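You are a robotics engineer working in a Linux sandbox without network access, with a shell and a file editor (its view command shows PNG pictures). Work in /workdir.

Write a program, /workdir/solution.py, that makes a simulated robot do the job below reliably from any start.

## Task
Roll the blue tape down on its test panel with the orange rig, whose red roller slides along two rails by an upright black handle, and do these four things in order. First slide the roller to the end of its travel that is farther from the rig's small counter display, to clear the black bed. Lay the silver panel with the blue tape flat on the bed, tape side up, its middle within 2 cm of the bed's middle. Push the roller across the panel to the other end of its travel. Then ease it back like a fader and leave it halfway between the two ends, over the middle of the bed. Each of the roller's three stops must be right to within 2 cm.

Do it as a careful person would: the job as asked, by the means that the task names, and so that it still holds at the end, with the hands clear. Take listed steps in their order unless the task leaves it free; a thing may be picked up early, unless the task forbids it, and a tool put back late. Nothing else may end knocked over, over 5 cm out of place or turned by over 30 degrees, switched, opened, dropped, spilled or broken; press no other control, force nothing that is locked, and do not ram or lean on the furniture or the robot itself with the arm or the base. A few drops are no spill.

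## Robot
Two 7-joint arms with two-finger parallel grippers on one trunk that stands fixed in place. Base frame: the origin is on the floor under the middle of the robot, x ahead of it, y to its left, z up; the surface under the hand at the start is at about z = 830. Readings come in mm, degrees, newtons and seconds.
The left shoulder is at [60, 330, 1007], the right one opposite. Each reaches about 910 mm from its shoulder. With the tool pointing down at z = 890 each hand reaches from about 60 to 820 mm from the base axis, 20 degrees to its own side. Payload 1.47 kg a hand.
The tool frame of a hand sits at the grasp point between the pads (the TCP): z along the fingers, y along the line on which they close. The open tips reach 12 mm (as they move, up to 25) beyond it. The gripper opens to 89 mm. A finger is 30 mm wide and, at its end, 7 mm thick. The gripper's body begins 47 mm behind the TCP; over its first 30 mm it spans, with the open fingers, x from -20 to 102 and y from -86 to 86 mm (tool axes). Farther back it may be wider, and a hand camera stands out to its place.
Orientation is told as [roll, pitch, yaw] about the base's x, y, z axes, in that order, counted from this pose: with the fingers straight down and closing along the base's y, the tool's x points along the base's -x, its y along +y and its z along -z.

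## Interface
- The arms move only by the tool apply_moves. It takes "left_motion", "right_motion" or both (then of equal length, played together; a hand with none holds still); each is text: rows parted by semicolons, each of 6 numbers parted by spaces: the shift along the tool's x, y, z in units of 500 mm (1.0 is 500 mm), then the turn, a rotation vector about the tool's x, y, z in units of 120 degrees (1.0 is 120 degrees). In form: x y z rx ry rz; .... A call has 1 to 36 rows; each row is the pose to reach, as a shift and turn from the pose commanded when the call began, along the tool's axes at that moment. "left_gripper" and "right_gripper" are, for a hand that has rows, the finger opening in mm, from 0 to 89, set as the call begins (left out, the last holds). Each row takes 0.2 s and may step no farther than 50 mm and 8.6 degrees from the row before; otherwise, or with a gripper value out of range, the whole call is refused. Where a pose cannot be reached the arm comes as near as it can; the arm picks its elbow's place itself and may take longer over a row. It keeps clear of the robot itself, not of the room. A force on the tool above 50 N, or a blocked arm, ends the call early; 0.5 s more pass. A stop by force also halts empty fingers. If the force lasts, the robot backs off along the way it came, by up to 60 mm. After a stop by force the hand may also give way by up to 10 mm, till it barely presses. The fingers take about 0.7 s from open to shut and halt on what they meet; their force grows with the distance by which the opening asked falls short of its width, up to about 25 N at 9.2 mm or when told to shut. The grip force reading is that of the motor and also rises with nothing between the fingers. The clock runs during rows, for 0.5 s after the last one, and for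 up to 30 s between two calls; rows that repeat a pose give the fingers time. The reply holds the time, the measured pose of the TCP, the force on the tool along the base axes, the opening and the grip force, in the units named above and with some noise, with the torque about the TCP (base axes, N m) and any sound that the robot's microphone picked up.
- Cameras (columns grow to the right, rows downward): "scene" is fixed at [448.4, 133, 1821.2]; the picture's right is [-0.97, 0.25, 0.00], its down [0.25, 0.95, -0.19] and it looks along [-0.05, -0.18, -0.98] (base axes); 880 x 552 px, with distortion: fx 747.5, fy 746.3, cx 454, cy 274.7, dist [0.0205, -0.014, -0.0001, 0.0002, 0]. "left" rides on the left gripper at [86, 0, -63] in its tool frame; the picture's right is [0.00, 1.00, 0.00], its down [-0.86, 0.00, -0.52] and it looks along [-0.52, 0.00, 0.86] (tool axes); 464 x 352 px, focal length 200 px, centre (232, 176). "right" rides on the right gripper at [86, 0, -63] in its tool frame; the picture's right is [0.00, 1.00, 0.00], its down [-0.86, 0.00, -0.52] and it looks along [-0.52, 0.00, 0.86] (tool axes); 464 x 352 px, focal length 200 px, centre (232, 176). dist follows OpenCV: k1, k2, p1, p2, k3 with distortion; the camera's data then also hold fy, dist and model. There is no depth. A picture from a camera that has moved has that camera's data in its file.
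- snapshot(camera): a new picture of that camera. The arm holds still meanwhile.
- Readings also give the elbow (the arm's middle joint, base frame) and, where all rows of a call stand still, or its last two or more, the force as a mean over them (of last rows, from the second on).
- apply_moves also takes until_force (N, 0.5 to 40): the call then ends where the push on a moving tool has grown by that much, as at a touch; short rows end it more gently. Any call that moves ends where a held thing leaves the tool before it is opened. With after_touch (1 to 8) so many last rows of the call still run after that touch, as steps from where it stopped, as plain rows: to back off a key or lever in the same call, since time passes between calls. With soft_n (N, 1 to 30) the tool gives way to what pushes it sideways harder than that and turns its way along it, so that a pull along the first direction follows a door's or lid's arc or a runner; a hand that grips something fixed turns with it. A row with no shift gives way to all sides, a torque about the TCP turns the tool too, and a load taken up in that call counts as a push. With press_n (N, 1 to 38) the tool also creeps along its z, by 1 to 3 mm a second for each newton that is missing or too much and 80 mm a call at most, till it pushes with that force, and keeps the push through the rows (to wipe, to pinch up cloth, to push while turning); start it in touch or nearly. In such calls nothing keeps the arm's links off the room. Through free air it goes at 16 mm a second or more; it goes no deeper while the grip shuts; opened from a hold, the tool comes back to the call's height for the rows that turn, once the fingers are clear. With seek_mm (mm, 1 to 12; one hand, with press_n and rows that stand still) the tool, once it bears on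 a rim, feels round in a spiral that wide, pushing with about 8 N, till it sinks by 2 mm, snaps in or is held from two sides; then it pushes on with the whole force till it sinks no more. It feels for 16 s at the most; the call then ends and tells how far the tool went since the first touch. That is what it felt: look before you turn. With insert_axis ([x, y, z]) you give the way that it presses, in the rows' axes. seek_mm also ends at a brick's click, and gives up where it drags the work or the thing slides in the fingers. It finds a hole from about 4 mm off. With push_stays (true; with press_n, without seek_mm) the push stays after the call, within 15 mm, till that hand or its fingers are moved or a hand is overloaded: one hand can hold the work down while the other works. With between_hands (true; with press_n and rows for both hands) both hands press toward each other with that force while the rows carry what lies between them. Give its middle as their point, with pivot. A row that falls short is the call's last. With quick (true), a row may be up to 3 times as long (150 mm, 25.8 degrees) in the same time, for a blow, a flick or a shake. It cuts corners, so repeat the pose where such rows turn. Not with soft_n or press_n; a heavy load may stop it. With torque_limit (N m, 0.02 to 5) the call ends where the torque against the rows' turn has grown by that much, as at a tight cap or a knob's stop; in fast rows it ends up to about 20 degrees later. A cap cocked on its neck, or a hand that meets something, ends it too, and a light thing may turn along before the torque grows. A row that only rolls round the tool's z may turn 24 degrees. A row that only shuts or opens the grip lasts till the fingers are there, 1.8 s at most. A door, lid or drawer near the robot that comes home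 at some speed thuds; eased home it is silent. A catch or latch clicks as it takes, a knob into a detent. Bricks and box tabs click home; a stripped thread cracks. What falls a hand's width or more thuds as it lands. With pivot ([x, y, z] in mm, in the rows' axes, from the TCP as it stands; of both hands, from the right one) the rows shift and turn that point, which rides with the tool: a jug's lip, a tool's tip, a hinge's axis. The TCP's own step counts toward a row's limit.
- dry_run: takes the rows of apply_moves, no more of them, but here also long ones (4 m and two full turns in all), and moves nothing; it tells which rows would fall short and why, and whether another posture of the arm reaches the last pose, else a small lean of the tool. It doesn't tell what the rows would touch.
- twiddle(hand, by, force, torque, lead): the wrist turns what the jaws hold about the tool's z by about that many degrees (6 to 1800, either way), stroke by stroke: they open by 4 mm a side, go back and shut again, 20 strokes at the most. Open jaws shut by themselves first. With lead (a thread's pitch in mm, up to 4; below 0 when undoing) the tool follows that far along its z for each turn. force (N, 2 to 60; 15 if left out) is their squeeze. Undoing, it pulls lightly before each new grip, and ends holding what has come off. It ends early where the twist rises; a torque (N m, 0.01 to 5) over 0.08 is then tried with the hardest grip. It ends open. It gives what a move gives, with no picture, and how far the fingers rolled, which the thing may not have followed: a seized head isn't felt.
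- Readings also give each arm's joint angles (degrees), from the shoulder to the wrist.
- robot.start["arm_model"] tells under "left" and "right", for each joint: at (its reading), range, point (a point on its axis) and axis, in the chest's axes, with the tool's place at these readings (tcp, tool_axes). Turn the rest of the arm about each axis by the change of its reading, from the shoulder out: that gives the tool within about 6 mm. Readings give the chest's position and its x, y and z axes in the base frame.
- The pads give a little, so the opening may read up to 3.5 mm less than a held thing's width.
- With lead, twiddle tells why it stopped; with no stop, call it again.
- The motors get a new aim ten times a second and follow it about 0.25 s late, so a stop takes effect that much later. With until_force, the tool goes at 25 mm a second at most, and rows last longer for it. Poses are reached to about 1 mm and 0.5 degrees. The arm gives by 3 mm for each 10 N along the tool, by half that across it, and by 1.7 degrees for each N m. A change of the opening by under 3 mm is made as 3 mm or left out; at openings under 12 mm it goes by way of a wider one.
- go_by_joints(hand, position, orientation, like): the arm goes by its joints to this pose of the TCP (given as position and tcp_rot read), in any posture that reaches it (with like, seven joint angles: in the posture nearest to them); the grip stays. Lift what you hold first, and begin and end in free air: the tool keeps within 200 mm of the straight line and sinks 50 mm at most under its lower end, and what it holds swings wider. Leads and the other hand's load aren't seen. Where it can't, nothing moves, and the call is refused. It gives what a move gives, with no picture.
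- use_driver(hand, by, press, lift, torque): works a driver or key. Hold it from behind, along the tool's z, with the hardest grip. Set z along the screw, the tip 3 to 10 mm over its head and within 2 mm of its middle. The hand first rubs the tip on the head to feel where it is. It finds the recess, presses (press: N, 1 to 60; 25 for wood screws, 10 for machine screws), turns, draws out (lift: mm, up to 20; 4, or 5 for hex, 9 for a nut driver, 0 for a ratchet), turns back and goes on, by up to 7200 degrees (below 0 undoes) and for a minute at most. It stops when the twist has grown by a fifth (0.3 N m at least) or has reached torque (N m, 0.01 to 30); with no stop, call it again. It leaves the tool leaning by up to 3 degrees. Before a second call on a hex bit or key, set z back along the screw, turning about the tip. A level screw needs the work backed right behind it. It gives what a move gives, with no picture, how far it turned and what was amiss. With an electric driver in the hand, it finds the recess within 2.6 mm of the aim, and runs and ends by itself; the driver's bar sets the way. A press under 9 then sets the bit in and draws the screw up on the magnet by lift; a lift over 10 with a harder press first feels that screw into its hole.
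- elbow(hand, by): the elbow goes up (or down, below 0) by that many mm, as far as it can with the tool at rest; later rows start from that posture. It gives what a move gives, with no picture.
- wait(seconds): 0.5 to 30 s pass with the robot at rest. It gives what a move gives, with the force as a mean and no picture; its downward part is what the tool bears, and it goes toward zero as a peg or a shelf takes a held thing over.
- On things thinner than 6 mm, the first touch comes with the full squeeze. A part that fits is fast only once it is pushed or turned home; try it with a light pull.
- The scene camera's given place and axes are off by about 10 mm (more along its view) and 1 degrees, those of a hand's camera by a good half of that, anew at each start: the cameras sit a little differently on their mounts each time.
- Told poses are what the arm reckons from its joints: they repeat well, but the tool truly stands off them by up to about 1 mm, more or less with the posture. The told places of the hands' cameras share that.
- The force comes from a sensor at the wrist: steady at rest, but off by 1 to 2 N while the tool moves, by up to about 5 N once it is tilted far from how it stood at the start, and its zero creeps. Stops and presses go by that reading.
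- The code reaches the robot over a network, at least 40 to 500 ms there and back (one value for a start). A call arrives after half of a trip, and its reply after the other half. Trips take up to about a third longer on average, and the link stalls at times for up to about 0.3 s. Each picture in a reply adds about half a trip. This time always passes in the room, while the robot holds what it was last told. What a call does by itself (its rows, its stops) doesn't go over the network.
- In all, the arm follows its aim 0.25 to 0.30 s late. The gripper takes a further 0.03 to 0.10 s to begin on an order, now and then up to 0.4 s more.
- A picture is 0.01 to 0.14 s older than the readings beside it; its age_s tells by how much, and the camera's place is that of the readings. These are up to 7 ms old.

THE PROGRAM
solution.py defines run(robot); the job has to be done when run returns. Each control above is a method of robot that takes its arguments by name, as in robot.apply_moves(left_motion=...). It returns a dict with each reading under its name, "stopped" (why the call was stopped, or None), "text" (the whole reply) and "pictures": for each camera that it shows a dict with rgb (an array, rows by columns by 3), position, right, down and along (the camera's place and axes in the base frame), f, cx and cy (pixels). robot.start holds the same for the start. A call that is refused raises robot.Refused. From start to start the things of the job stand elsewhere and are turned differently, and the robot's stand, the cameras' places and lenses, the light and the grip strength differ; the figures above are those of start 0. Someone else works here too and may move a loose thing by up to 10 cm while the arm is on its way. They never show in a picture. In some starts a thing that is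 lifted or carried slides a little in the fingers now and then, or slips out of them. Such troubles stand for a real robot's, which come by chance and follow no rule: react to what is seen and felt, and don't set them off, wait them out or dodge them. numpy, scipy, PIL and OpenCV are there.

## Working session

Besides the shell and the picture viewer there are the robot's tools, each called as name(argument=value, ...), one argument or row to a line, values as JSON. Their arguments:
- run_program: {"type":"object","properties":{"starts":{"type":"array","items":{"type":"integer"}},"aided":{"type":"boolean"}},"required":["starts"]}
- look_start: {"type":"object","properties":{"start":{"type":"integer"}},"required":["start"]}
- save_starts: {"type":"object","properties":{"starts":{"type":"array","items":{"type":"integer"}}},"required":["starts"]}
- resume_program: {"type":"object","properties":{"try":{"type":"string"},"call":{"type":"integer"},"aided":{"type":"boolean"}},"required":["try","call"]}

Start 0 reads:
t: 0.0
left_position: [387.4, 55.5, 1211.8]
left_tcp_rot: [-0.1, 0.0, -0.1]
left_ft_force: [0.0, 0.0, 0.0]
left_wrist_torque: [0.0, 0.0, 0.0]
left_grip_width: 88.9
left_finger_force: 0.1
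left_joint angles: [28.6, -3.2, 10.7, 79.6, 0.7, 103.5, -140.6]
left_elbow: [86.0, 304.8, 1301.8]
right_position: [317.6, -229.0, 1239.9]
right_tcp_rot: [0.1, 0.0, 0.0]
right_ft_force: [0.0, 0.0, 0.0]
right_wrist_torque: [0.0, 0.0, 0.0]
right_grip_width: 88.9
right_finger_force: 0.1
right_joint angles: [68.6, -33.4, -24.8, 96.0, -14.6, 114.1, -138.6]
right_elbow: [36.1, -451.0, 1277.7]
chest position: [-0.2, -0.1, 1007.1]
chest axes: [[1.0, -0.0002, 0.0], [0.0002, 1.0, 0.0], [0.0, 0.0, 1.0]]
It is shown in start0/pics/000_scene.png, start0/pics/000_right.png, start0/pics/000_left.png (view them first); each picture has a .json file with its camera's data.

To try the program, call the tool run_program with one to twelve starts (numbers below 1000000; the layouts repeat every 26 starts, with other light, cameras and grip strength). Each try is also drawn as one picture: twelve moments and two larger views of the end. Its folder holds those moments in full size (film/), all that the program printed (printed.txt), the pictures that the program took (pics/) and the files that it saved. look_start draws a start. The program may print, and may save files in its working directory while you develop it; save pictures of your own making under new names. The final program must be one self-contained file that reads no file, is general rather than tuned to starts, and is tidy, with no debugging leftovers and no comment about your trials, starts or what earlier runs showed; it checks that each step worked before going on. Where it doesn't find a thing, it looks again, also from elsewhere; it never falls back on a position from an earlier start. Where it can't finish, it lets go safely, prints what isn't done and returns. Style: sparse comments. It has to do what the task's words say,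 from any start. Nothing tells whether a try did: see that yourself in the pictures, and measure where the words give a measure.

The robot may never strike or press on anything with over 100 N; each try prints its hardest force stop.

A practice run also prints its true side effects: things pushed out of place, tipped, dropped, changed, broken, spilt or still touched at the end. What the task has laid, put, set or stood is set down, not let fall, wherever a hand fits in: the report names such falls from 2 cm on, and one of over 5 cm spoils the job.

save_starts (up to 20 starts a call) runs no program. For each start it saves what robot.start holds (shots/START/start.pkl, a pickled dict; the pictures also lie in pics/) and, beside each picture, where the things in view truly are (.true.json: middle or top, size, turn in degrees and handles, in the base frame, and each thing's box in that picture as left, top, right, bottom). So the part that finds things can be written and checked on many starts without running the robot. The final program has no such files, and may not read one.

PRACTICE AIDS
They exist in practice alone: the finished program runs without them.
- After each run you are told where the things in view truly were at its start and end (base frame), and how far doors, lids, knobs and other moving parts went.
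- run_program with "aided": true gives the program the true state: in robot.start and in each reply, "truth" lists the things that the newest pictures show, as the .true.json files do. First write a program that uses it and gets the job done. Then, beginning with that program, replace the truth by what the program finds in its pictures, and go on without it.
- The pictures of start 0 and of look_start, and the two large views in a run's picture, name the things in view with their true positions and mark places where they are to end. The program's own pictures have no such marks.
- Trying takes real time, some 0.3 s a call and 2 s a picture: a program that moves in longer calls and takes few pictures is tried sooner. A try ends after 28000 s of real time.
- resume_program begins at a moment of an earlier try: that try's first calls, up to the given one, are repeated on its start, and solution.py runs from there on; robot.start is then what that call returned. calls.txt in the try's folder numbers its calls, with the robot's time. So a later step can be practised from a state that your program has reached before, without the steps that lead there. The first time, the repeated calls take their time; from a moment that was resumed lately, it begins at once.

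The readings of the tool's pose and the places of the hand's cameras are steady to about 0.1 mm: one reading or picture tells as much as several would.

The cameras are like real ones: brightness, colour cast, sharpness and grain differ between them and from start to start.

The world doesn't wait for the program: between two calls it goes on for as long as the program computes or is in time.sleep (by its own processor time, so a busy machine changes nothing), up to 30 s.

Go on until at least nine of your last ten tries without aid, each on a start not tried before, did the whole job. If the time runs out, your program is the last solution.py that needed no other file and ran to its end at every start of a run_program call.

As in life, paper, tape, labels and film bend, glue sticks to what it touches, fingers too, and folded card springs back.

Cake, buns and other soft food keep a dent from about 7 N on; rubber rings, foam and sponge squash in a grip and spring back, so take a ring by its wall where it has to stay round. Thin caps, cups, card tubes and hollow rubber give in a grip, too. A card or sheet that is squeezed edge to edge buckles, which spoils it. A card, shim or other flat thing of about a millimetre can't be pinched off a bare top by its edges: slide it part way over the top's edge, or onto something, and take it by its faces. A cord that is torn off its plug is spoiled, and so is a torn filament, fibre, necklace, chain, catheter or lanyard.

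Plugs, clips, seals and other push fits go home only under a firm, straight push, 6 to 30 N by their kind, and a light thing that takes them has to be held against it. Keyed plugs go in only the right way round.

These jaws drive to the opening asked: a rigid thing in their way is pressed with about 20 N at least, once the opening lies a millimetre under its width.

```bash
cd /workdir; ls -laR . | head -50; cat start0/pics/*.json; nproc; python3 -V; pip list 2>/dev/null
```

```text
.:
total 16
drwxr-xr-x  4 agent agent 4096 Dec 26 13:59 .
drwxr-xr-x 22 root  root  4096 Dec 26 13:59 ..
drwxr-xr-x  2 agent agent 4096 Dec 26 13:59 pics
drwxr-xr-x  3 agent agent 4096 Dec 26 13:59 start0

./pics:
total 8
drwxr-xr-x 2 agent agent 4096 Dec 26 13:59 .
drwxr-xr-x 4 agent agent 4096 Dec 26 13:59 ..

./start0:
total 12
drwxr-xr-x 3 agent agent 4096 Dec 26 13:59 .
drwxr-xr-x 4 agent agent 4096 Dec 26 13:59 ..
drwxr-xr-x 2 agent agent 4096 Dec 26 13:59 pics

./start0/pics:
total 1004
drwxr-xr-x 2 agent agent   4096 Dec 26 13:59 .
drwxr-xr-x 3 agent agent   4096 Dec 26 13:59 ..
-rw-r--r-- 1 agent agent    193 Jan  1  1970 000_left.json
-rw-r--r-- 1 agent agent 196470 Jan  1  1970 000_left.png
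-rw-r--r-- 1 agent agent    193 Jan  1  1970 000_right.json
-rw-r--r-- 1 agent agent 200267 Jan  1  1970 000_right.png
-rw-r--r-- 1 agent agent    272 Jan  1  1970 000_scene.json
-rw-r--r-- 1 agent agent 610087 Jan  1  1970 000_scene.png
{"position": [301.8, 55.7, 1274.6], "right": [0.0012, 1.0, -0.002], "down": [0.8552, -0.0001, 0.5184], "along": [0.5184, -0.0023, -0.8552], "f": 200.0, "cx": 232.0, "cy": 176.0, "age_s": 0.031}{"position": [231.7, -229.4, 1302.4], "right": [-0.0001, 1.0, 0.0023], "down": [0.855, -0.0011, 0.5186], "along": [0.5186, 0.0021, -0.855], "f": 200.0, "cx": 232.0, "cy": 176.0, "age_s": 0.031}{"position": [448.4, 133.0, 1821.2], "right": [-0.9673, 0.2536, 0.0], "down": [0.2491, 0.95, -0.1886], "along": [-0.0478, -0.1824, -0.9821], "f": 747.5, "cx": 454.0, "cy": 274.7, "fy": 746.3, "dist": [0.0205, -0.014, -0.0001, 0.0002, 0], "model": "radial", "age_s": 0.109}2
Python 3.13.15
```

View /workdir/start0/pics/000_scene.png

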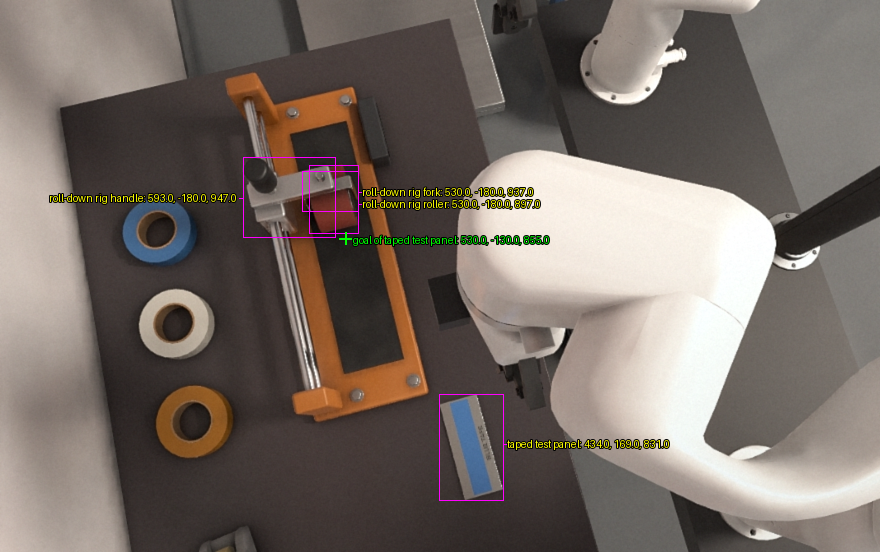

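View /workdir/start0/pics/000_right.png

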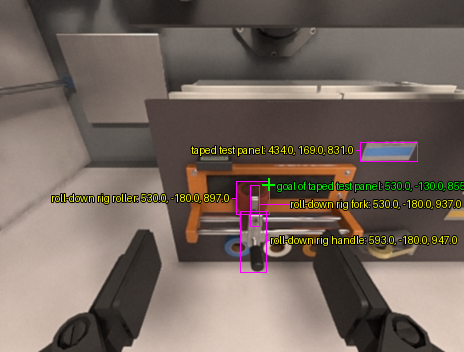

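View /workdir/start0/pics/000_left.png

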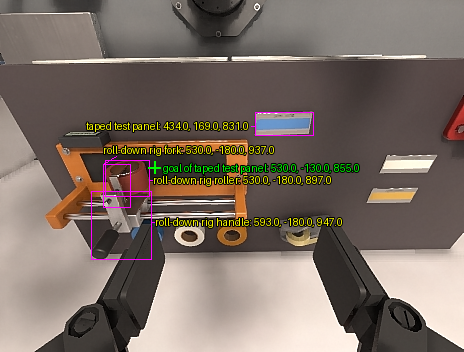

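save_starts(
  starts=[0,1,2,3,4,5,6,7,8,9,10,11,12],
)

```text
shots/0: start.pkl, pics/000_scene.true.json, pics/000_right.true.json, pics/000_left.true.json
shots/1: start.pkl, pics/000_scene.true.json, pics/000_right.true.json, pics/000_left.true.json
shots/2: start.pkl, pics/000_scene.true.json, pics/000_right.true.json, pics/000_left.true.json
shots/3: start.pkl, pics/000_scene.true.json, pics/000_right.true.json, pics/000_left.true.json
shots/4: start.pkl, pics/000_scene.true.json, pics/000_right.true.json, pics/000_left.true.json
shots/5: start.pkl, pics/000_scene.true.json, pics/000_right.true.json, pics/000_left.true.json
shots/6: start.pkl, pics/000_scene.true.json, pics/000_right.true.json, pics/000_left.true.json
shots/7: start.pkl, pics/000_scene.true.json, pics/000_right.true.json, pics/000_left.true.json
shots/8: start.pkl, pics/000_scene.true.json, pics/000_right.true.json, pics/000_left.true.json
shots/9: start.pkl, pics/000_scene.true.json, pics/000_right.true.json, pics/000_left.true.json
shots/10: start.pkl, pics/000_scene.true.json, pics/000_right.true.json, pics/000_left.true.json
shots/11: start.pkl, pics/000_scene.true.json, pics/000_right.true.json, pics/000_left.true.json
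shots/12: start.pkl, pics/000_scene.true.json, pics/000_right.true.json, pics/000_left.true.json
```

```bash
cd /workdir; ls -R shots | head -40; cat shots/0/pics/*.true.json; python3 -c "
import cv2,numpy,scipy,PIL;print(cv2.__version__,numpy.__version__,scipy.__version__,PIL.__version__)
import matplotlib"
```

```text
shots:
0
1
10
11
12
2
3
4
5
6
7
8
9

shots/0:
pics
start.pkl

shots/0/pics:
000_left.json
000_left.png
000_left.true.json
000_right.json
000_right.png
000_right.true.json
000_scene.json
000_scene.png
000_scene.true.json

shots/1:
pics
start.pkl

shots/1/pics:
000_left.json
000_left.png
000_left.true.json
000_right.json
000_right.png
{"time_s": 0.0, "things": [{"name": "roll-down rig handle", "centre": [593.0, -180.0, 947.0], "handles": [[590.0, -180.0, 1030.0]], "moves": "slides", "axis": [0.0, -1.0, 0.0], "now": 170.0, "shut_open": [0.0, 240.0], "box": [91, 191, 151, 259]}, {"name": "taped test panel", "centre": [434.0, 169.0, 831.0], "size": [125.0, 50.0, 3.0], "yaw": -89.0, "tilt": 0, "foot_top_z": [830.0, 833.0], "box": [255, 112, 313, 135]}, {"name": "roll-down rig bed", "top": [530.0, -130.0, 855.0], "size": [132.0, 64.0], "yaw": -90.0}, {"name": "roll-down rig fork", "centre": [530.0, -180.0, 937.0], "moves": "slides", "axis": [0.0, 0.0, 1.0], "now": -0.0, "shut_open": [0.0, 12.0], "box": [103, 164, 130, 207]}, {"name": "roll-down rig roller", "centre": [530.0, -180.0, 897.0], "moves": "turns", "axis": [1.0, 0.0, 0.0], "pivot": [530.0, -180.0, 897.0], "now": -0.0, "shut_open": [0.0, 360.0], "box": [105, 160, 149, 196]}]}{"time_s": 0.0, "things": [{"name": "roll-down rig handle", "centre": [593.0, -180.0, 947.0], "handles": [[590.0, -180.0, 1030.0]], "moves": "slides", "axis": [0.0, -1.0, 0.0], "now": 170.0, "shut_open": [0.0, 240.0], "box": [240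, 211, 266, 272]}, {"name": "taped test panel", "centre": [434.0, 169.0, 831.0], "size": [125.0, 50.0, 3.0], "yaw": -89.0, "tilt": 0, "foot_top_z": [830.0, 833.0], "box": [360, 142, 417, 161]}, {"name": "roll-down rig bed", "top": [530.0, -130.0, 855.0], "size": [132.0, 64.0], "yaw": -90.0}, {"name": "roll-down rig fork", "centre": [530.0, -180.0, 937.0], "moves": "slides", "axis": [0.0, 0.0, 1.0], "now": -0.0, "shut_open": [0.0, 12.0], "box": [250, 185, 259, 226]}, {"name": "roll-down rig roller", "centre": [530.0, -180.0, 897.0], "moves": "turns", "axis": [1.0, 0.0, 0.0], "pivot": [530.0, -180.0, 897.0], "now": -0.0, "shut_open": [0.0, 360.0], "box": [236, 181, 269, 214]}]}{"time_s": 0.0, "things": [{"name": "roll-down rig handle", "centre": [593.0, -180.0, 947.0], "handles": [[590.0, -180.0, 1030.0]], "moves": "slides", "axis": [0.0, -1.0, 0.0], "now": 170.0, "shut_open": [0.0, 240.0], "box": [243, 157, 335, 237]}, {"name": "taped test panel", "centre": [434.0, 169.0, 831.0], "size": [125.0, 50.0, 3.0], "yaw": -89.0, "tilt": 0, "foot_top_z": [830.0, 833.0], "box": [439, 394, 503, 500]}, {"name": "roll-down rig bed", "top": [530.0, -130.0, 855.0], "size": [132.0, 64.0], "yaw": -90.0}, {"name": "roll-down rig fork", "centre": [530.0, -180.0, 937.0], "moves": "slides", "axis": [0.0, 0.0, 1.0], "now": -0.0, "shut_open": [0.0, 12.0], "box": [302, 171, 358, 211]}, {"name": "roll-down rig roller", "centre": [530.0, -180.0, 897.0], "moves": "turns", "axis": [1.0, 0.0, 0.0], "pivot": [530.0, -180.0, 897.0], "now": -0.0, "shut_open": [0.0, 360.0], "box": [309, 165, 358, 233]}]}4.12.0 2.3.5 1.16.1 12.3.0Traceback (most recent call last):
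  File "<string>", line 3, in <module>
    import matplotlib
ModuleNotFoundError: No module named 'matplotlib'
```

save_starts(
  starts=[13,14,15,16,17,18,19,20,21,22,23,24,25],
)

```text
shots/13: start.pkl, pics/000_scene.true.json, pics/000_right.true.json, pics/000_left.true.json
shots/14: start.pkl, pics/000_scene.true.json, pics/000_right.true.json, pics/000_left.true.json
shots/15: start.pkl, pics/000_scene.true.json, pics/000_right.true.json, pics/000_left.true.json
shots/16: start.pkl, pics/000_scene.true.json, pics/000_right.true.json, pics/000_left.true.json
shots/17: start.pkl, pics/000_scene.true.json, pics/000_right.true.json, pics/000_left.true.json
shots/18: start.pkl, pics/000_scene.true.json, pics/000_right.true.json, pics/000_left.true.json
shots/19: start.pkl, pics/000_scene.true.json, pics/000_right.true.json, pics/000_left.true.json
shots/20: start.pkl, pics/000_scene.true.json, pics/000_right.true.json, pics/000_left.true.json
shots/21: start.pkl, pics/000_scene.true.json, pics/000_right.true.json, pics/000_left.true.json
shots/22: start.pkl, pics/000_scene.true.json, pics/000_right.true.json, pics/000_left.true.json
shots/23: start.pkl, pics/000_scene.true.json, pics/000_right.true.json, pics/000_left.true.json
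shots/24: start.pkl, pics/000_scene.true.json, pics/000_right.true.json, pics/000_left.true.json
shots/25: start.pkl, pics/000_scene.true.json, pics/000_right.true.json, pics/000_left.true.json
```

```bash
cd /workdir; cat > summ.py <<'E'
import json,pickle,glob,numpy as np,sys
for s in sorted(int(p.split('/')[1]) for p in glob.glob('shots/*')):
    th={}
    for c in ['scene','left','right']:
        for t in json.load(open(f'shots/{s}/pics/000_{c}.true.json'))['things']: th[t['name']]=t
    st=pickle.load(open(f'shots/{s}/start.pkl','rb'))
    h=th.get('roll-down rig handle',{});b=th.get('roll-down rig bed',{});p=th.get('taped test panel',{})
    print(s,'bed',b.get('top'),b.get('yaw'),'h',h.get('handles'),h.get('axis'),h.get('now'),h.get('shut_open'),'P',p.get('centre'),p.get('yaw'),p.get('size'),p.get('tilt'),'L',st['left_position'],'R',st['right_position'],st['pictures']['scene']['position'], set(th)-{'roll-down rig handle','roll-down rig bed','taped test panel','roll-down rig fork','roll-down rig roller'})
E
python3 summ.py; python3 -c "
import pickle
st=pickle.load(open('shots/0/start.pkl','rb'))
for k,v in st.items():
    if k!='pictures': print(k,repr(v))
for c,p in st['pictures'].items(): print(c,{k:(v if k!='rgb' else (v.shape,v.dtype)) for k,v in p.items()})
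"
```

```text
0 bed [530.0, -130.0, 855.0] -90.0 h [[590.0, -180.0, 1030.0]] [0.0, -1.0, 0.0] 170.0 [0.0, 240.0] P [434.0, 169.0, 831.0] -89.0 [125.0, 50.0, 3.0] 0 L [387.4, 55.5, 1211.8] R [317.6, -229.0, 1239.9] [ 448.4  133.  1821.2] set()
1 bed [480.0, -80.0, 855.0] -90.0 h [[540.0, -130.0, 1030.0]] [0.0, -1.0, 0.0] 170.0 [0.0, 240.0] P [396.0, 232.0, 831.0] -89.0 [125.0, 50.0, 3.0] 0 L [307.3, 91.3, 1264.5] R [363.0, -146.5, 1194.7] [ 562.1   81.3 1805.3] set()
2 bed [530.0, -130.0, 855.0] -90.0 h [[590.0, -180.0, 1030.0]] [0.0, -1.0, 0.0] 170.0 [0.0, 240.0] P [389.0, 183.0, 831.0] -89.0 [125.0, 50.0, 3.0] 0 L [302.7, 104.8, 1269.9] R [330.2, -211.5, 1242.4] [ 521.1  105.8 1831. ] set()
3 bed [530.0, -130.0, 855.0] -90.0 h [[590.0, -180.0, 1030.0]] [0.0, -1.0, 0.0] 170.0 [0.0, 240.0] P [492.0, 253.0, 831.0] -89.0 [125.0, 50.0, 3.0] 0 L [366.3, 138.2, 1235.3] R [342.8, -188.2, 1207.1] [ 563.5  140.6 1833.1] set()
4 bed [630.0, -130.0, 855.0] -90.0 h [[690.0, -180.0, 1030.0]] [0.0, -1.0, 0.0] 170.0 [0.0, 240.0] P [610.0, 212.0, 831.0] -89.0 [125.0, 50.0, 3.0] 0 L [385.4, 70.5, 1190.5] R [318.7, -228.0, 1265.6] [ 465.3  134.6 1850.3] set()
5 bed [530.0, -180.0, 855.0] -90.0 h [[590.0, -230.0, 1030.0]] [0.0, -1.0, 0.0] 170.0 [0.0, 240.0] P [436.0, 119.0, 831.0] -89.0 [125.0, 50.0, 3.0] 0 L [318.2, 31.3, 1165.1] R [321.3, -224.4, 1212.5] [ 707.6  128.2 2123.7] set()
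6 bed [530.0, -130.0, 855.0] -90.0 h [[590.0, -180.0, 1030.0]] [0.0, -1.0, 0.0] 170.0 [0.0, 240.0] P [445.0, 133.0, 831.0] -90.0 [125.0, 50.0, 3.0] 0 L [310.1, 77.0, 1251.6] R [329.5, -212.2, 1225.8] [ 704.7  -26.8 1759.6] set()
7 bed [480.0, -130.0, 855.0] -90.0 h [[540.0, -180.0, 1030.0]] [0.0, -1.0, 0.0] 170.0 [0.0, 240.0] P [399.0, 214.0, 831.0] -89.0 [125.0, 50.0, 3.0] 0 L [317.0, 45.3, 1175.0] R [412.6, -286.9, 1202.9] [ 315.6  171.  2187. ] set()
8 bed [530.0, -130.0, 855.0] -90.0 h [[590.0, -180.0, 1030.0]] [0.0, -1.0, 0.0] 170.0 [0.0, 240.0] P [415.0, 252.0, 831.0] -89.0 [125.0, 50.0, 3.0] 0 L [312.6, 68.9, 1255.3] R [412.9, -280.6, 1181.5] [ 473.2   54.9 1856.3] set()
9 bed [580.0, -80.0, 855.0] -90.0 h [[640.0, -130.0, 1030.0]] [0.0, -1.0, 0.0] 170.0 [0.0, 240.0] P [520.0, 224.0, 831.0] -89.0 [125.0, 50.0, 3.0] 0 L [358.9, 156.2, 1166.2] R [342.4, -189.9, 1247.7] [ 613.3  216.8 1792.1] set()
10 bed [480.0, -130.0, 855.0] -90.0 h [[540.0, -180.0, 1030.0]] [0.0, -1.0, 0.0] 170.0 [0.0, 240.0] P [391.0, 218.0, 831.0] -89.0 [125.0, 50.0, 3.0] 0 L [386.0, 67.2, 1204.0] R [348.8, -178.3, 1216.1] [ 537.7   78.8 1820.6] set()
11 bed [480.0, -80.0, 855.0] -90.0 h [[540.0, -130.0, 1030.0]] [0.0, -1.0, 0.0] 170.0 [0.0, 240.0] P [366.0, 258.0, 831.0] -89.0 [125.0, 50.0, 3.0] 0 L [361.1, 151.6, 1185.9] R [359.0, -156.8, 1167.2] [ 470.3  102.7 1838.9] set()
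12 bed [530.0, -80.0, 855.0] -90.0 h [[590.0, -130.0, 1030.0]] [0.0, -1.0, 0.0] 170.0 [0.0, 240.0] P [511.0, 228.0, 831.0] -89.0 [125.0, 50.0, 3.0] 0 L [377.8, 102.4, 1203.6] R [364.8, -141.8, 1251.6] [ 354.2   92.8 1822.3] set()
13 bed [530.0, -130.0, 855.0] -90.0 h [[590.0, -180.0, 1030.0]] [0.0, -1.0, 0.0] 170.0 [0.0, 240.0] P [365.0, 255.0, 831.0] -89.0 [125.0, 50.0, 3.0] 0 L [384.1, 75.6, 1194.1] R [347.1, -182.0, 1175.2] [ 620.4  190.2 1820. ] set()
14 bed [480.0, -130.0, 855.0] -90.0 h [[540.0, -180.0, 1030.0]] [0.0, -1.0, 0.0] 170.0 [0.0, 240.0] P [401.0, 189.0, 831.0] -89.0 [125.0, 50.0, 3.0] 0 L [383.1, 82.2, 1170.0] R [317.1, -229.8, 1166.4] [ 499.7   87.8 1817.1] set()
15 bed [530.0, -130.0, 855.0] -90.0 h [[590.0, -180.0, 1030.0]] [0.0, -1.0, 0.0] 170.0 [0.0, 240.0] P [494.0, 219.0, 831.0] -89.0 [125.0, 50.0, 3.0] 0 L [379.4, 97.8, 1222.5] R [343.5, -188.0, 1245.5] [ 680.1  133.5 1787. ] set()
16 bed [480.0, -130.0, 855.0] -90.0 h [[540.0, -180.0, 1030.0]] [0.0, -1.0, 0.0] 170.0 [0.0, 240.0] P [383.0, 300.0, 831.0] -89.0 [125.0, 50.0, 3.0] 0 L [373.0, 119.4, 1194.8] R [323.4, -220.9, 1196.5] [ 585.6   65.7 1835.5] set()
17 bed [580.0, -180.0, 855.0] -90.0 h [[640.0, -230.0, 1030.0]] [0.0, -1.0, 0.0] 170.0 [0.0, 240.0] P [492.0, 150.0, 831.0] -89.0 [125.0, 50.0, 3.0] 0 L [318.6, 33.1, 1139.5] R [295.4, -256.8, 1195.2] [ 389.8 -104.4 1837.3] set()
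18 bed [530.0, -180.0, 855.0] -90.0 h [[590.0, -230.0, 1030.0]] [0.0, -1.0, 0.0] 170.0 [0.0, 240.0] P [412.0, 226.0, 831.0] -89.0 [125.0, 50.0, 3.0] 0 L [317.9, 40.4, 1140.1] R [303.3, -247.3, 1176.3] [ 335.2  -41.4 1869.3] set()
19 bed [530.0, -80.0, 855.0] -90.0 h [[590.0, -130.0, 1030.0]] [0.0, -1.0, 0.0] 170.0 [0.0, 240.0] P [495.0, 279.0, 831.0] -89.0 [125.0, 50.0, 3.0] 0 L [371.8, 122.5, 1240.6] R [349.0, -178.2, 1189.7] [ 714.2  221.9 2145.7] set()
20 bed [480.0, -130.0, 855.0] -90.0 h [[540.0, -180.0, 1030.0]] [0.0, -1.0, 0.0] 170.0 [0.0, 240.0] P [452.0, 247.0, 831.0] -89.0 [125.0, 50.0, 3.0] 0 L [311.3, 76.1, 1239.0] R [331.8, -208.7, 1229.7] [ 644.3  160.6 1793.3] set()
21 bed [580.0, -130.0, 855.0] -90.0 h [[640.0, -180.0, 1030.0]] [0.0, -1.0, 0.0] 170.0 [0.0, 240.0] P [510.0, 177.0, 831.0] -89.0 [125.0, 50.0, 3.0] 0 L [315.7, 56.2, 1235.4] R [321.6, -222.1, 1246.1] [ 698.8   46.7 1789.4] set()
22 bed [530.0, -80.0, 855.0] -90.0 h [[590.0, -130.0, 1030.0]] [0.0, -1.0, 0.0] 170.0 [0.0, 240.0] P [502.0, 227.0, 831.0] -89.0 [125.0, 50.0, 3.0] 0 L [369.4, 130.1, 1184.8] R [348.2, -179.8, 1257.4] [ 387.   111.  1822.4] set()
23 bed [530.0, -80.0, 855.0] -90.0 h [[590.0, -130.0, 1030.0]] [0.0, -1.0, 0.0] 170.0 [0.0, 240.0] P [501.0, 302.0, 831.0] -89.0 [125.0, 50.0, 3.0] 0 L [374.7, 113.2, 1238.2] R [367.6, -135.1, 1213.6] [ 596.3  114.2 1834.4] set()
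24 bed [480.0, -80.0, 855.0] -90.0 h [[540.0, -130.0, 1030.0]] [0.0, -1.0, 0.0] 170.0 [0.0, 240.0] P [376.0, 354.0, 831.0] -89.0 [125.0, 50.0, 3.0] 0 L [361.0, 151.2, 1226.1] R [358.8, -156.7, 1183.7] [ 461.5  142.9 1866.7] set()
25 bed [580.0, -180.0, 855.0] -90.0 h [[640.0, -230.0, 1030.0]] [0.0, -1.0, 0.0] 170.0 [0.0, 240.0] P [540.0, 109.0, 831.0] -89.0 [125.0, 50.0, 3.0] 0 L [318.2, 35.7, 1140.3] R [299.8, -252.4, 1263.5] [ 617.9   45.  1795.7] set()
stopped None
text 't: 0.0\nleft_position: [387.4, 55.5, 1211.8]\nleft_tcp_rot: [-0.1, 0.0, -0.1]\nleft_ft_force: [0.0, 0.0, 0.0]\nleft_wrist_torque: [0.0, 0.0, 0.0]\nleft_grip_width: 88.9\nleft_finger_force: 0.1\nleft_joint angles: [28.6, -3.2, 10.7, 79.6, 0.7, 103.5, -140.6]\nleft_elbow: [86.0, 304.8, 1301.8]\nright_position: [317.6, -229.0, 1239.9]\nright_tcp_rot: [0.1, 0.0, 0.0]\nright_ft_force: [0.0, 0.0, 0.0]\nright_wrist_torque: [0.0, 0.0, 0.0]\nright_grip_width: 88.9\nright_finger_force: 0.1\nright_joint angles: [68.6, -33.4, -24.8, 96.0, -14.6, 114.1, -138.6]\nright_elbow: [36.1, -451.0, 1277.7]\nchest position: [-0.2, -0.1, 1007.1]\nchest axes: [[1.0, -0.0002, 0.0], [0.0002, 1.0, 0.0], [0.0, 0.0, 1.0]]'
t 0.0
left_position [387.4, 55.5, 1211.8]
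left_tcp_rot [-0.1, 0.0, -0.1]
left_ft_force [0.0, 0.0, 0.0]
left_wrist_torque [0.0, 0.0, 0.0]
left_grip_width 88.9
left_finger_force 0.1
left_joint angles [28.6, -3.2, 10.7, 79.6, 0.7, 103.5, -140.6]
left_elbow [86.0, 304.8, 1301.8]
right_position [317.6, -229.0, 1239.9]
right_tcp_rot [0.1, 0.0, 0.0]
right_ft_force [0.0, 0.0, 0.0]
right_wrist_torque [0.0, 0.0, 0.0]
right_grip_width 88.9
right_finger_force 0.1
right_joint angles [68.6, -33.4, -24.8, 96.0, -14.6, 114.1, -138.6]
right_elbow [36.1, -451.0, 1277.7]
chest position [-0.2, -0.1, 1007.1]
chest axes [[1.0, -0.0002, 0.0], [0.0002, 1.0, 0.0], [0.0, 0.0, 1.0]]
arm_model {'left': {'at': [28.56, -3.25, 10.71, 79.59, 0.71, 103.5, -140.65], 'range': [[-175.0, 175.0], [-116.0, 118.0], [-175.0, 175.0], [-3.0, 181.0], [-175.0, 175.0], [-95.0, 178.0], [-175.0, 175.0]], 'point': [[60.0, 330.0, 0.0], [60.0, 330.0, 0.0], [45.4, 337.9, 292.5], [86.0, 304.7, 295.5], [328.6, 104.3, 451.3], [328.6, 104.3, 451.3], [387.3, 55.8, 354.5]], 'axis': [[0.0, 0.0, -1.0], [0.4781, 0.8783, 0.0], [0.0497, -0.0271, -0.9984], [0.6328, 0.7742, 0.0105], [-0.751, 0.617, -0.2352], [0.6351, 0.7724, -0.0015], [-0.0005, 0.0024, 1.0]], 'slides': [False, False, False, False, False, False, False], 'tcp': [387.4, 55.5, 204.7], 'tool_axes': [[-1.0, 0.0013, -0.0005], [0.0013, 1.0, -0.0024], [0.0005, -0.0024, -1.0]]}, 'right': {'at': [68.61, -33.43, -24.81, 96.03, -14.62, 114.08, -138.59], 'range': [[-175.0, 175.0], [-116.0, 118.0], [-175.0, 175.0], [-3.0, 181.0], [-175.0, 175.0], [-95.0, 178.0], [-175.0, 175.0]], 'point': [[60.0, -330.0, 0.0], [60.0, -330.0, 0.0], [1.1, -480.3, 244.5], [36.2, -451.3, 270.8], [260.5, -279.8, 479.5], [260.5, -279.8, 479.5], [317.6, -229.3, 382.6]], 'axis': [[0.0, 0.0, 1.0], [-0.9311, 0.3647, 0.0], [-0.2009, -0.513, 0.8345], [-0.7174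, 0.6571, 0.2312], [0.6844, 0.6031, 0.4096], [-0.6615, 0.75, 0.0011], [0.0006, 0.0019, -1.0]], 'slides': [False, False, False, False, False, False, False], 'tcp': [317.7, -229.0, 232.8], 'tool_axes': [[-1.0, -0.0001, -0.0006], [-0.0001, 1.0, 0.0019], [0.0006, 0.0019, -1.0]]}}
scene {'position': array([ 448.4,  133. , 1821.2]), 'right': array([-0.9673,  0.2536,  0.    ]), 'down': array([ 0.2491,  0.95  , -0.1886]), 'along': array([-0.0478, -0.1824, -0.9821]), 'f': 747.5, 'cx': 454.0, 'cy': 274.7, 'fy': 746.3, 'dist': array([ 0.0205, -0.014 , -0.0001,  0.0002,  0.    ]), 'model': 'radial', 'age_s': 0.109, 'rgb': ((552, 880, 3), dtype('uint8'))}
right {'position': array([ 231.7, -229.4, 1302.4]), 'right': array([-1.0e-04,  1.0e+00,  2.3e-03]), 'down': array([ 0.855 , -0.0011,  0.5186]), 'along': array([ 0.5186,  0.0021, -0.855 ]), 'f': 200.0, 'cx': 232.0, 'cy': 176.0, 'age_s': 0.031, 'rgb': ((352, 464, 3), dtype('uint8'))}
left {'position': array([ 301.8,   55.7, 1274.6]), 'right': array([ 0.0012,  1.    , -0.002 ]), 'down': array([ 8.552e-01, -1.000e-04,  5.184e-01]), 'along': array([ 0.5184, -0.0023, -0.8552]), 'f': 200.0, 'cx': 232.0, 'cy': 176.0, 'age_s': 0.031, 'rgb': ((352, 464, 3), dtype('uint8'))}
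```

```bash
cd /workdir; mkdir -p my; cat > mont.py <<'E'
import cv2,numpy as np,sys
def mont(files,out,cols,w):
    ims=[]
    for f in files:
        im=cv2.imread(f) if isinstance(f,str) else f
        h=int(im.shape[0]*w/im.shape[1]); im=cv2.resize(im,(w,h),interpolation=cv2.INTER_AREA if w<im.shape[1] else cv2.INTER_CUBIC)
        if isinstance(f,str): cv2.putText(im,f[-32:],(4,14),0,0.45,(0,255,255),1)
        ims.append(im)
    H=max(i.shape[0] for i in ims)
    ims=[np.pad(i,((0,H-i.shape[0]),(0,0),(0,0))) for i in ims]
    while len(ims)%cols: ims.append(np.zeros_like(ims[0]))
    cv2.imwrite(out,np.vstack([np.hstack(ims[i:i+cols]) for i in range(0,len(ims),cols)]))
if __name__=='__main__':
    mont(sys.argv[4:],sys.argv[1],int(sys.argv[2]),int(sys.argv[3]))
E
python3 mont.py my/m1.png 4 480 $(for i in $(seq 0 15); do echo shots/$i/pics/000_scene.png; done)
python3 mont.py my/m2.png 4 464 $(for i in $(seq 0 15); do echo shots/$i/pics/000_left.png; done)
```

```text
(no output)
```

View /workdir/my/m1.png

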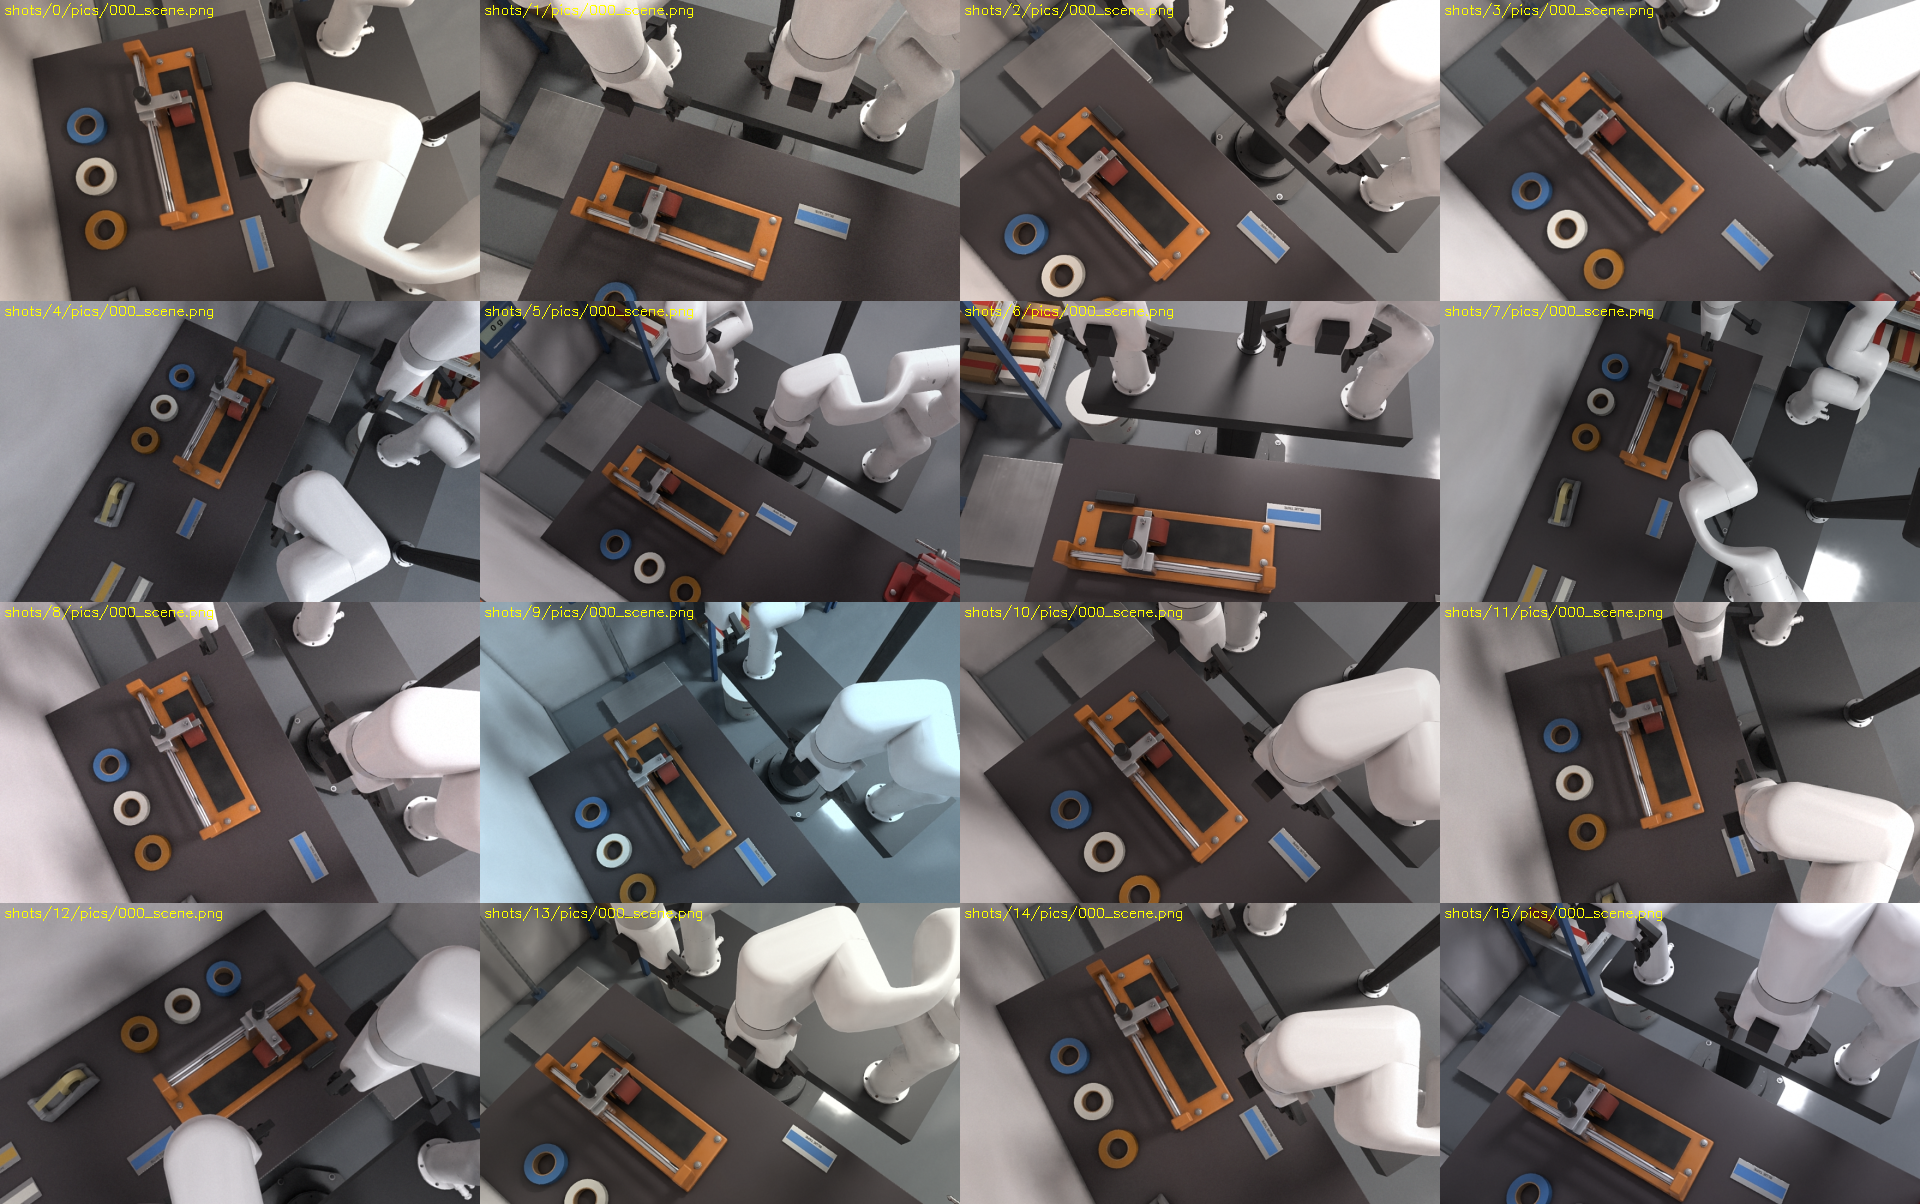

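View /workdir/my/m2.png

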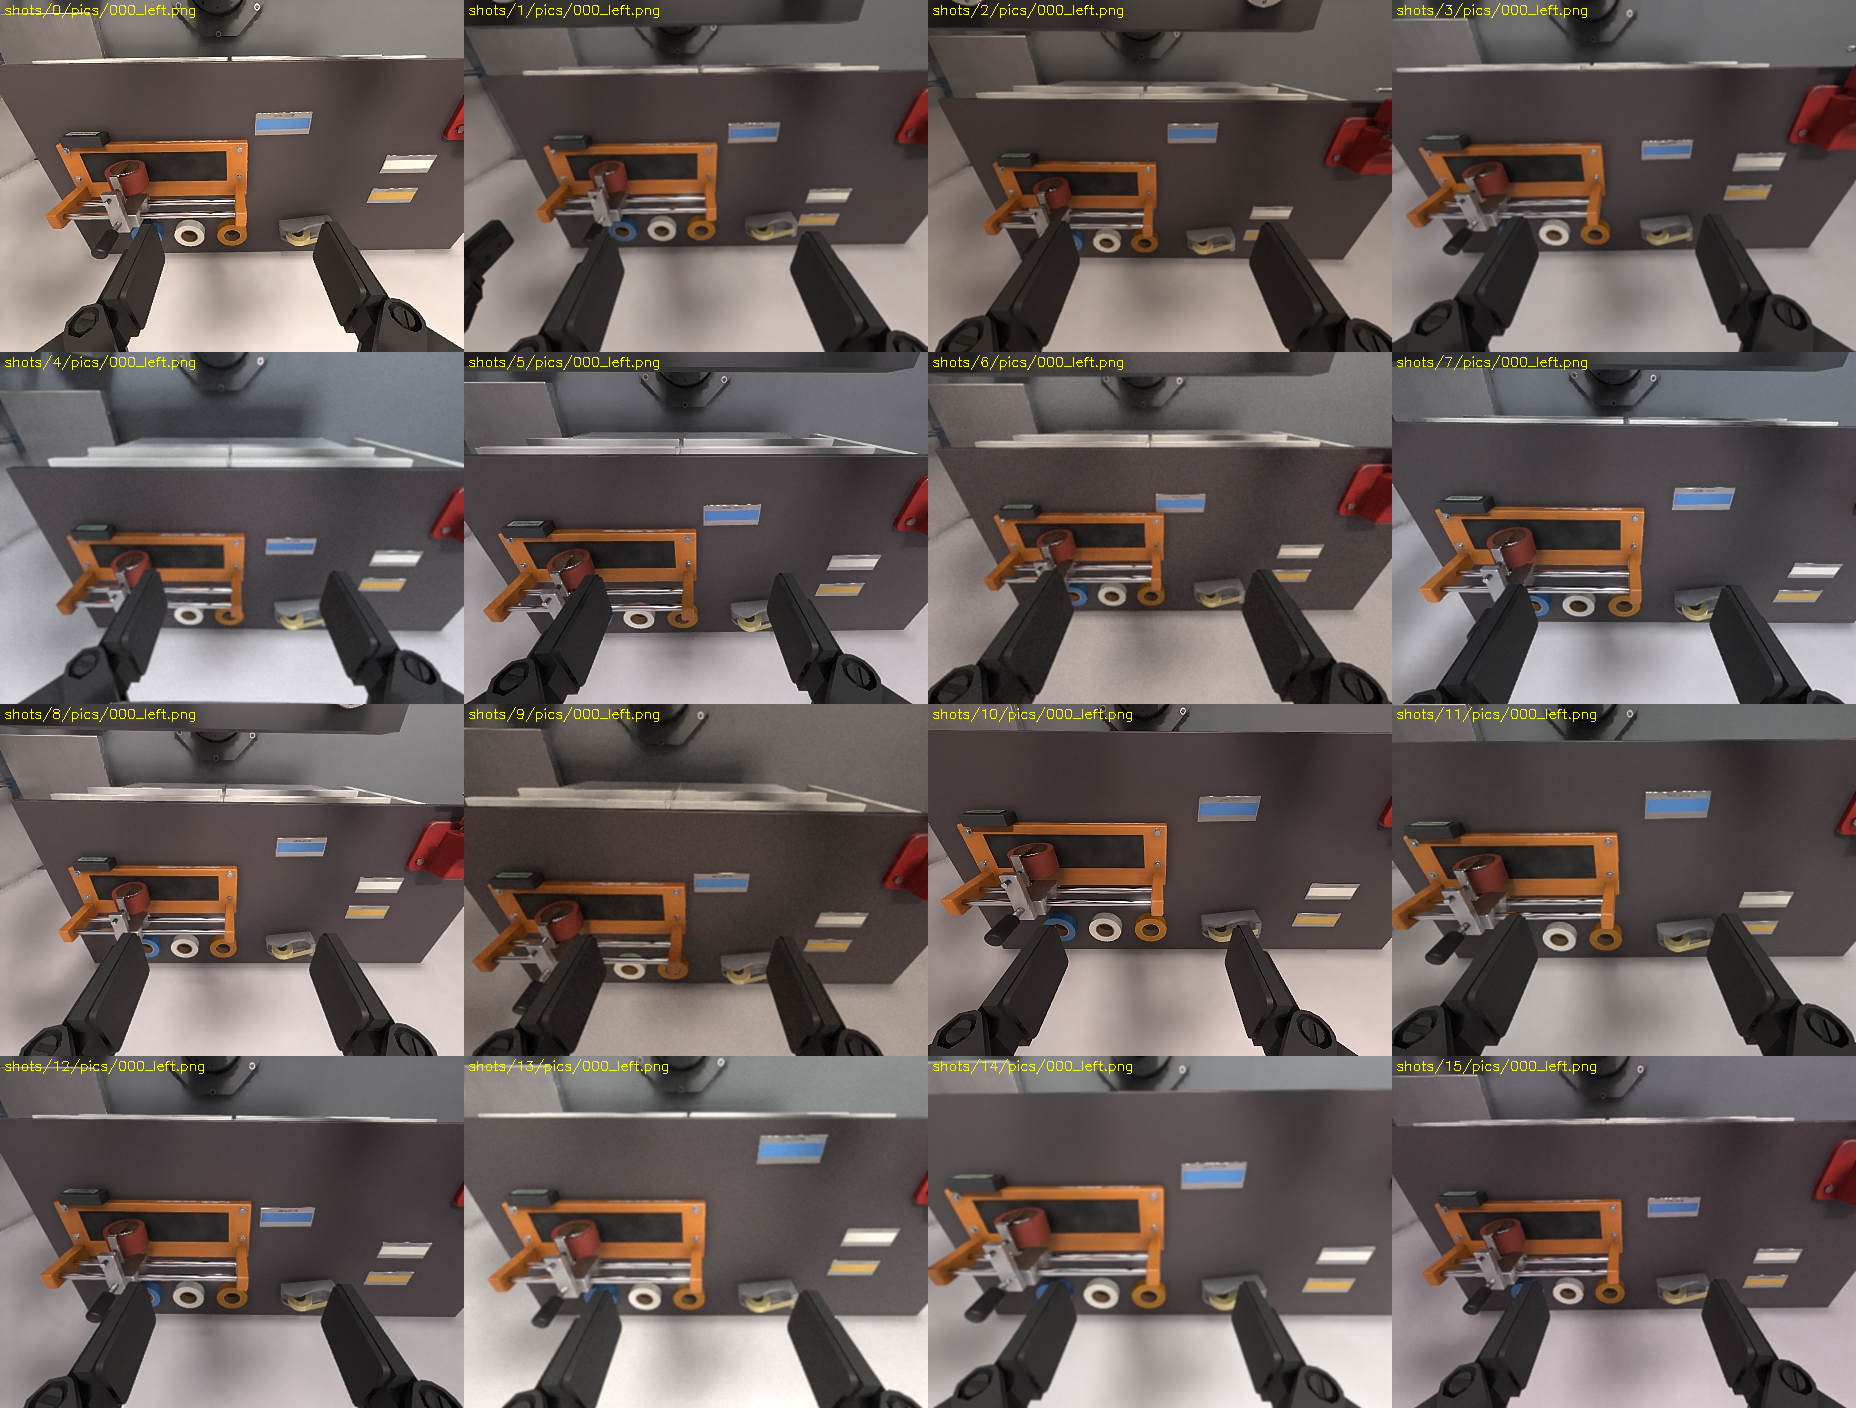

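```bash
cd /workdir; python3 -c "
import cv2,numpy as np
a=cv2.imread('shots/1/pics/000_scene.png')[240:552,130:720]
b=cv2.imread('shots/6/pics/000_scene.png')[240:552,130:720]
c=cv2.imread('shots/1/pics/000_scene.png')[0:312,130:720]
cv2.imwrite('my/z1.png',cv2.resize(np.vstack([a,b]),None,fx=2.5,fy=2.5,interpolation=cv2.INTER_CUBIC))
cv2.imwrite('my/z2.png',cv2.resize(c,None,fx=2.5,fy=2.5,interpolation=cv2.INTER_CUBIC))
"
```

```text
(no output)
```

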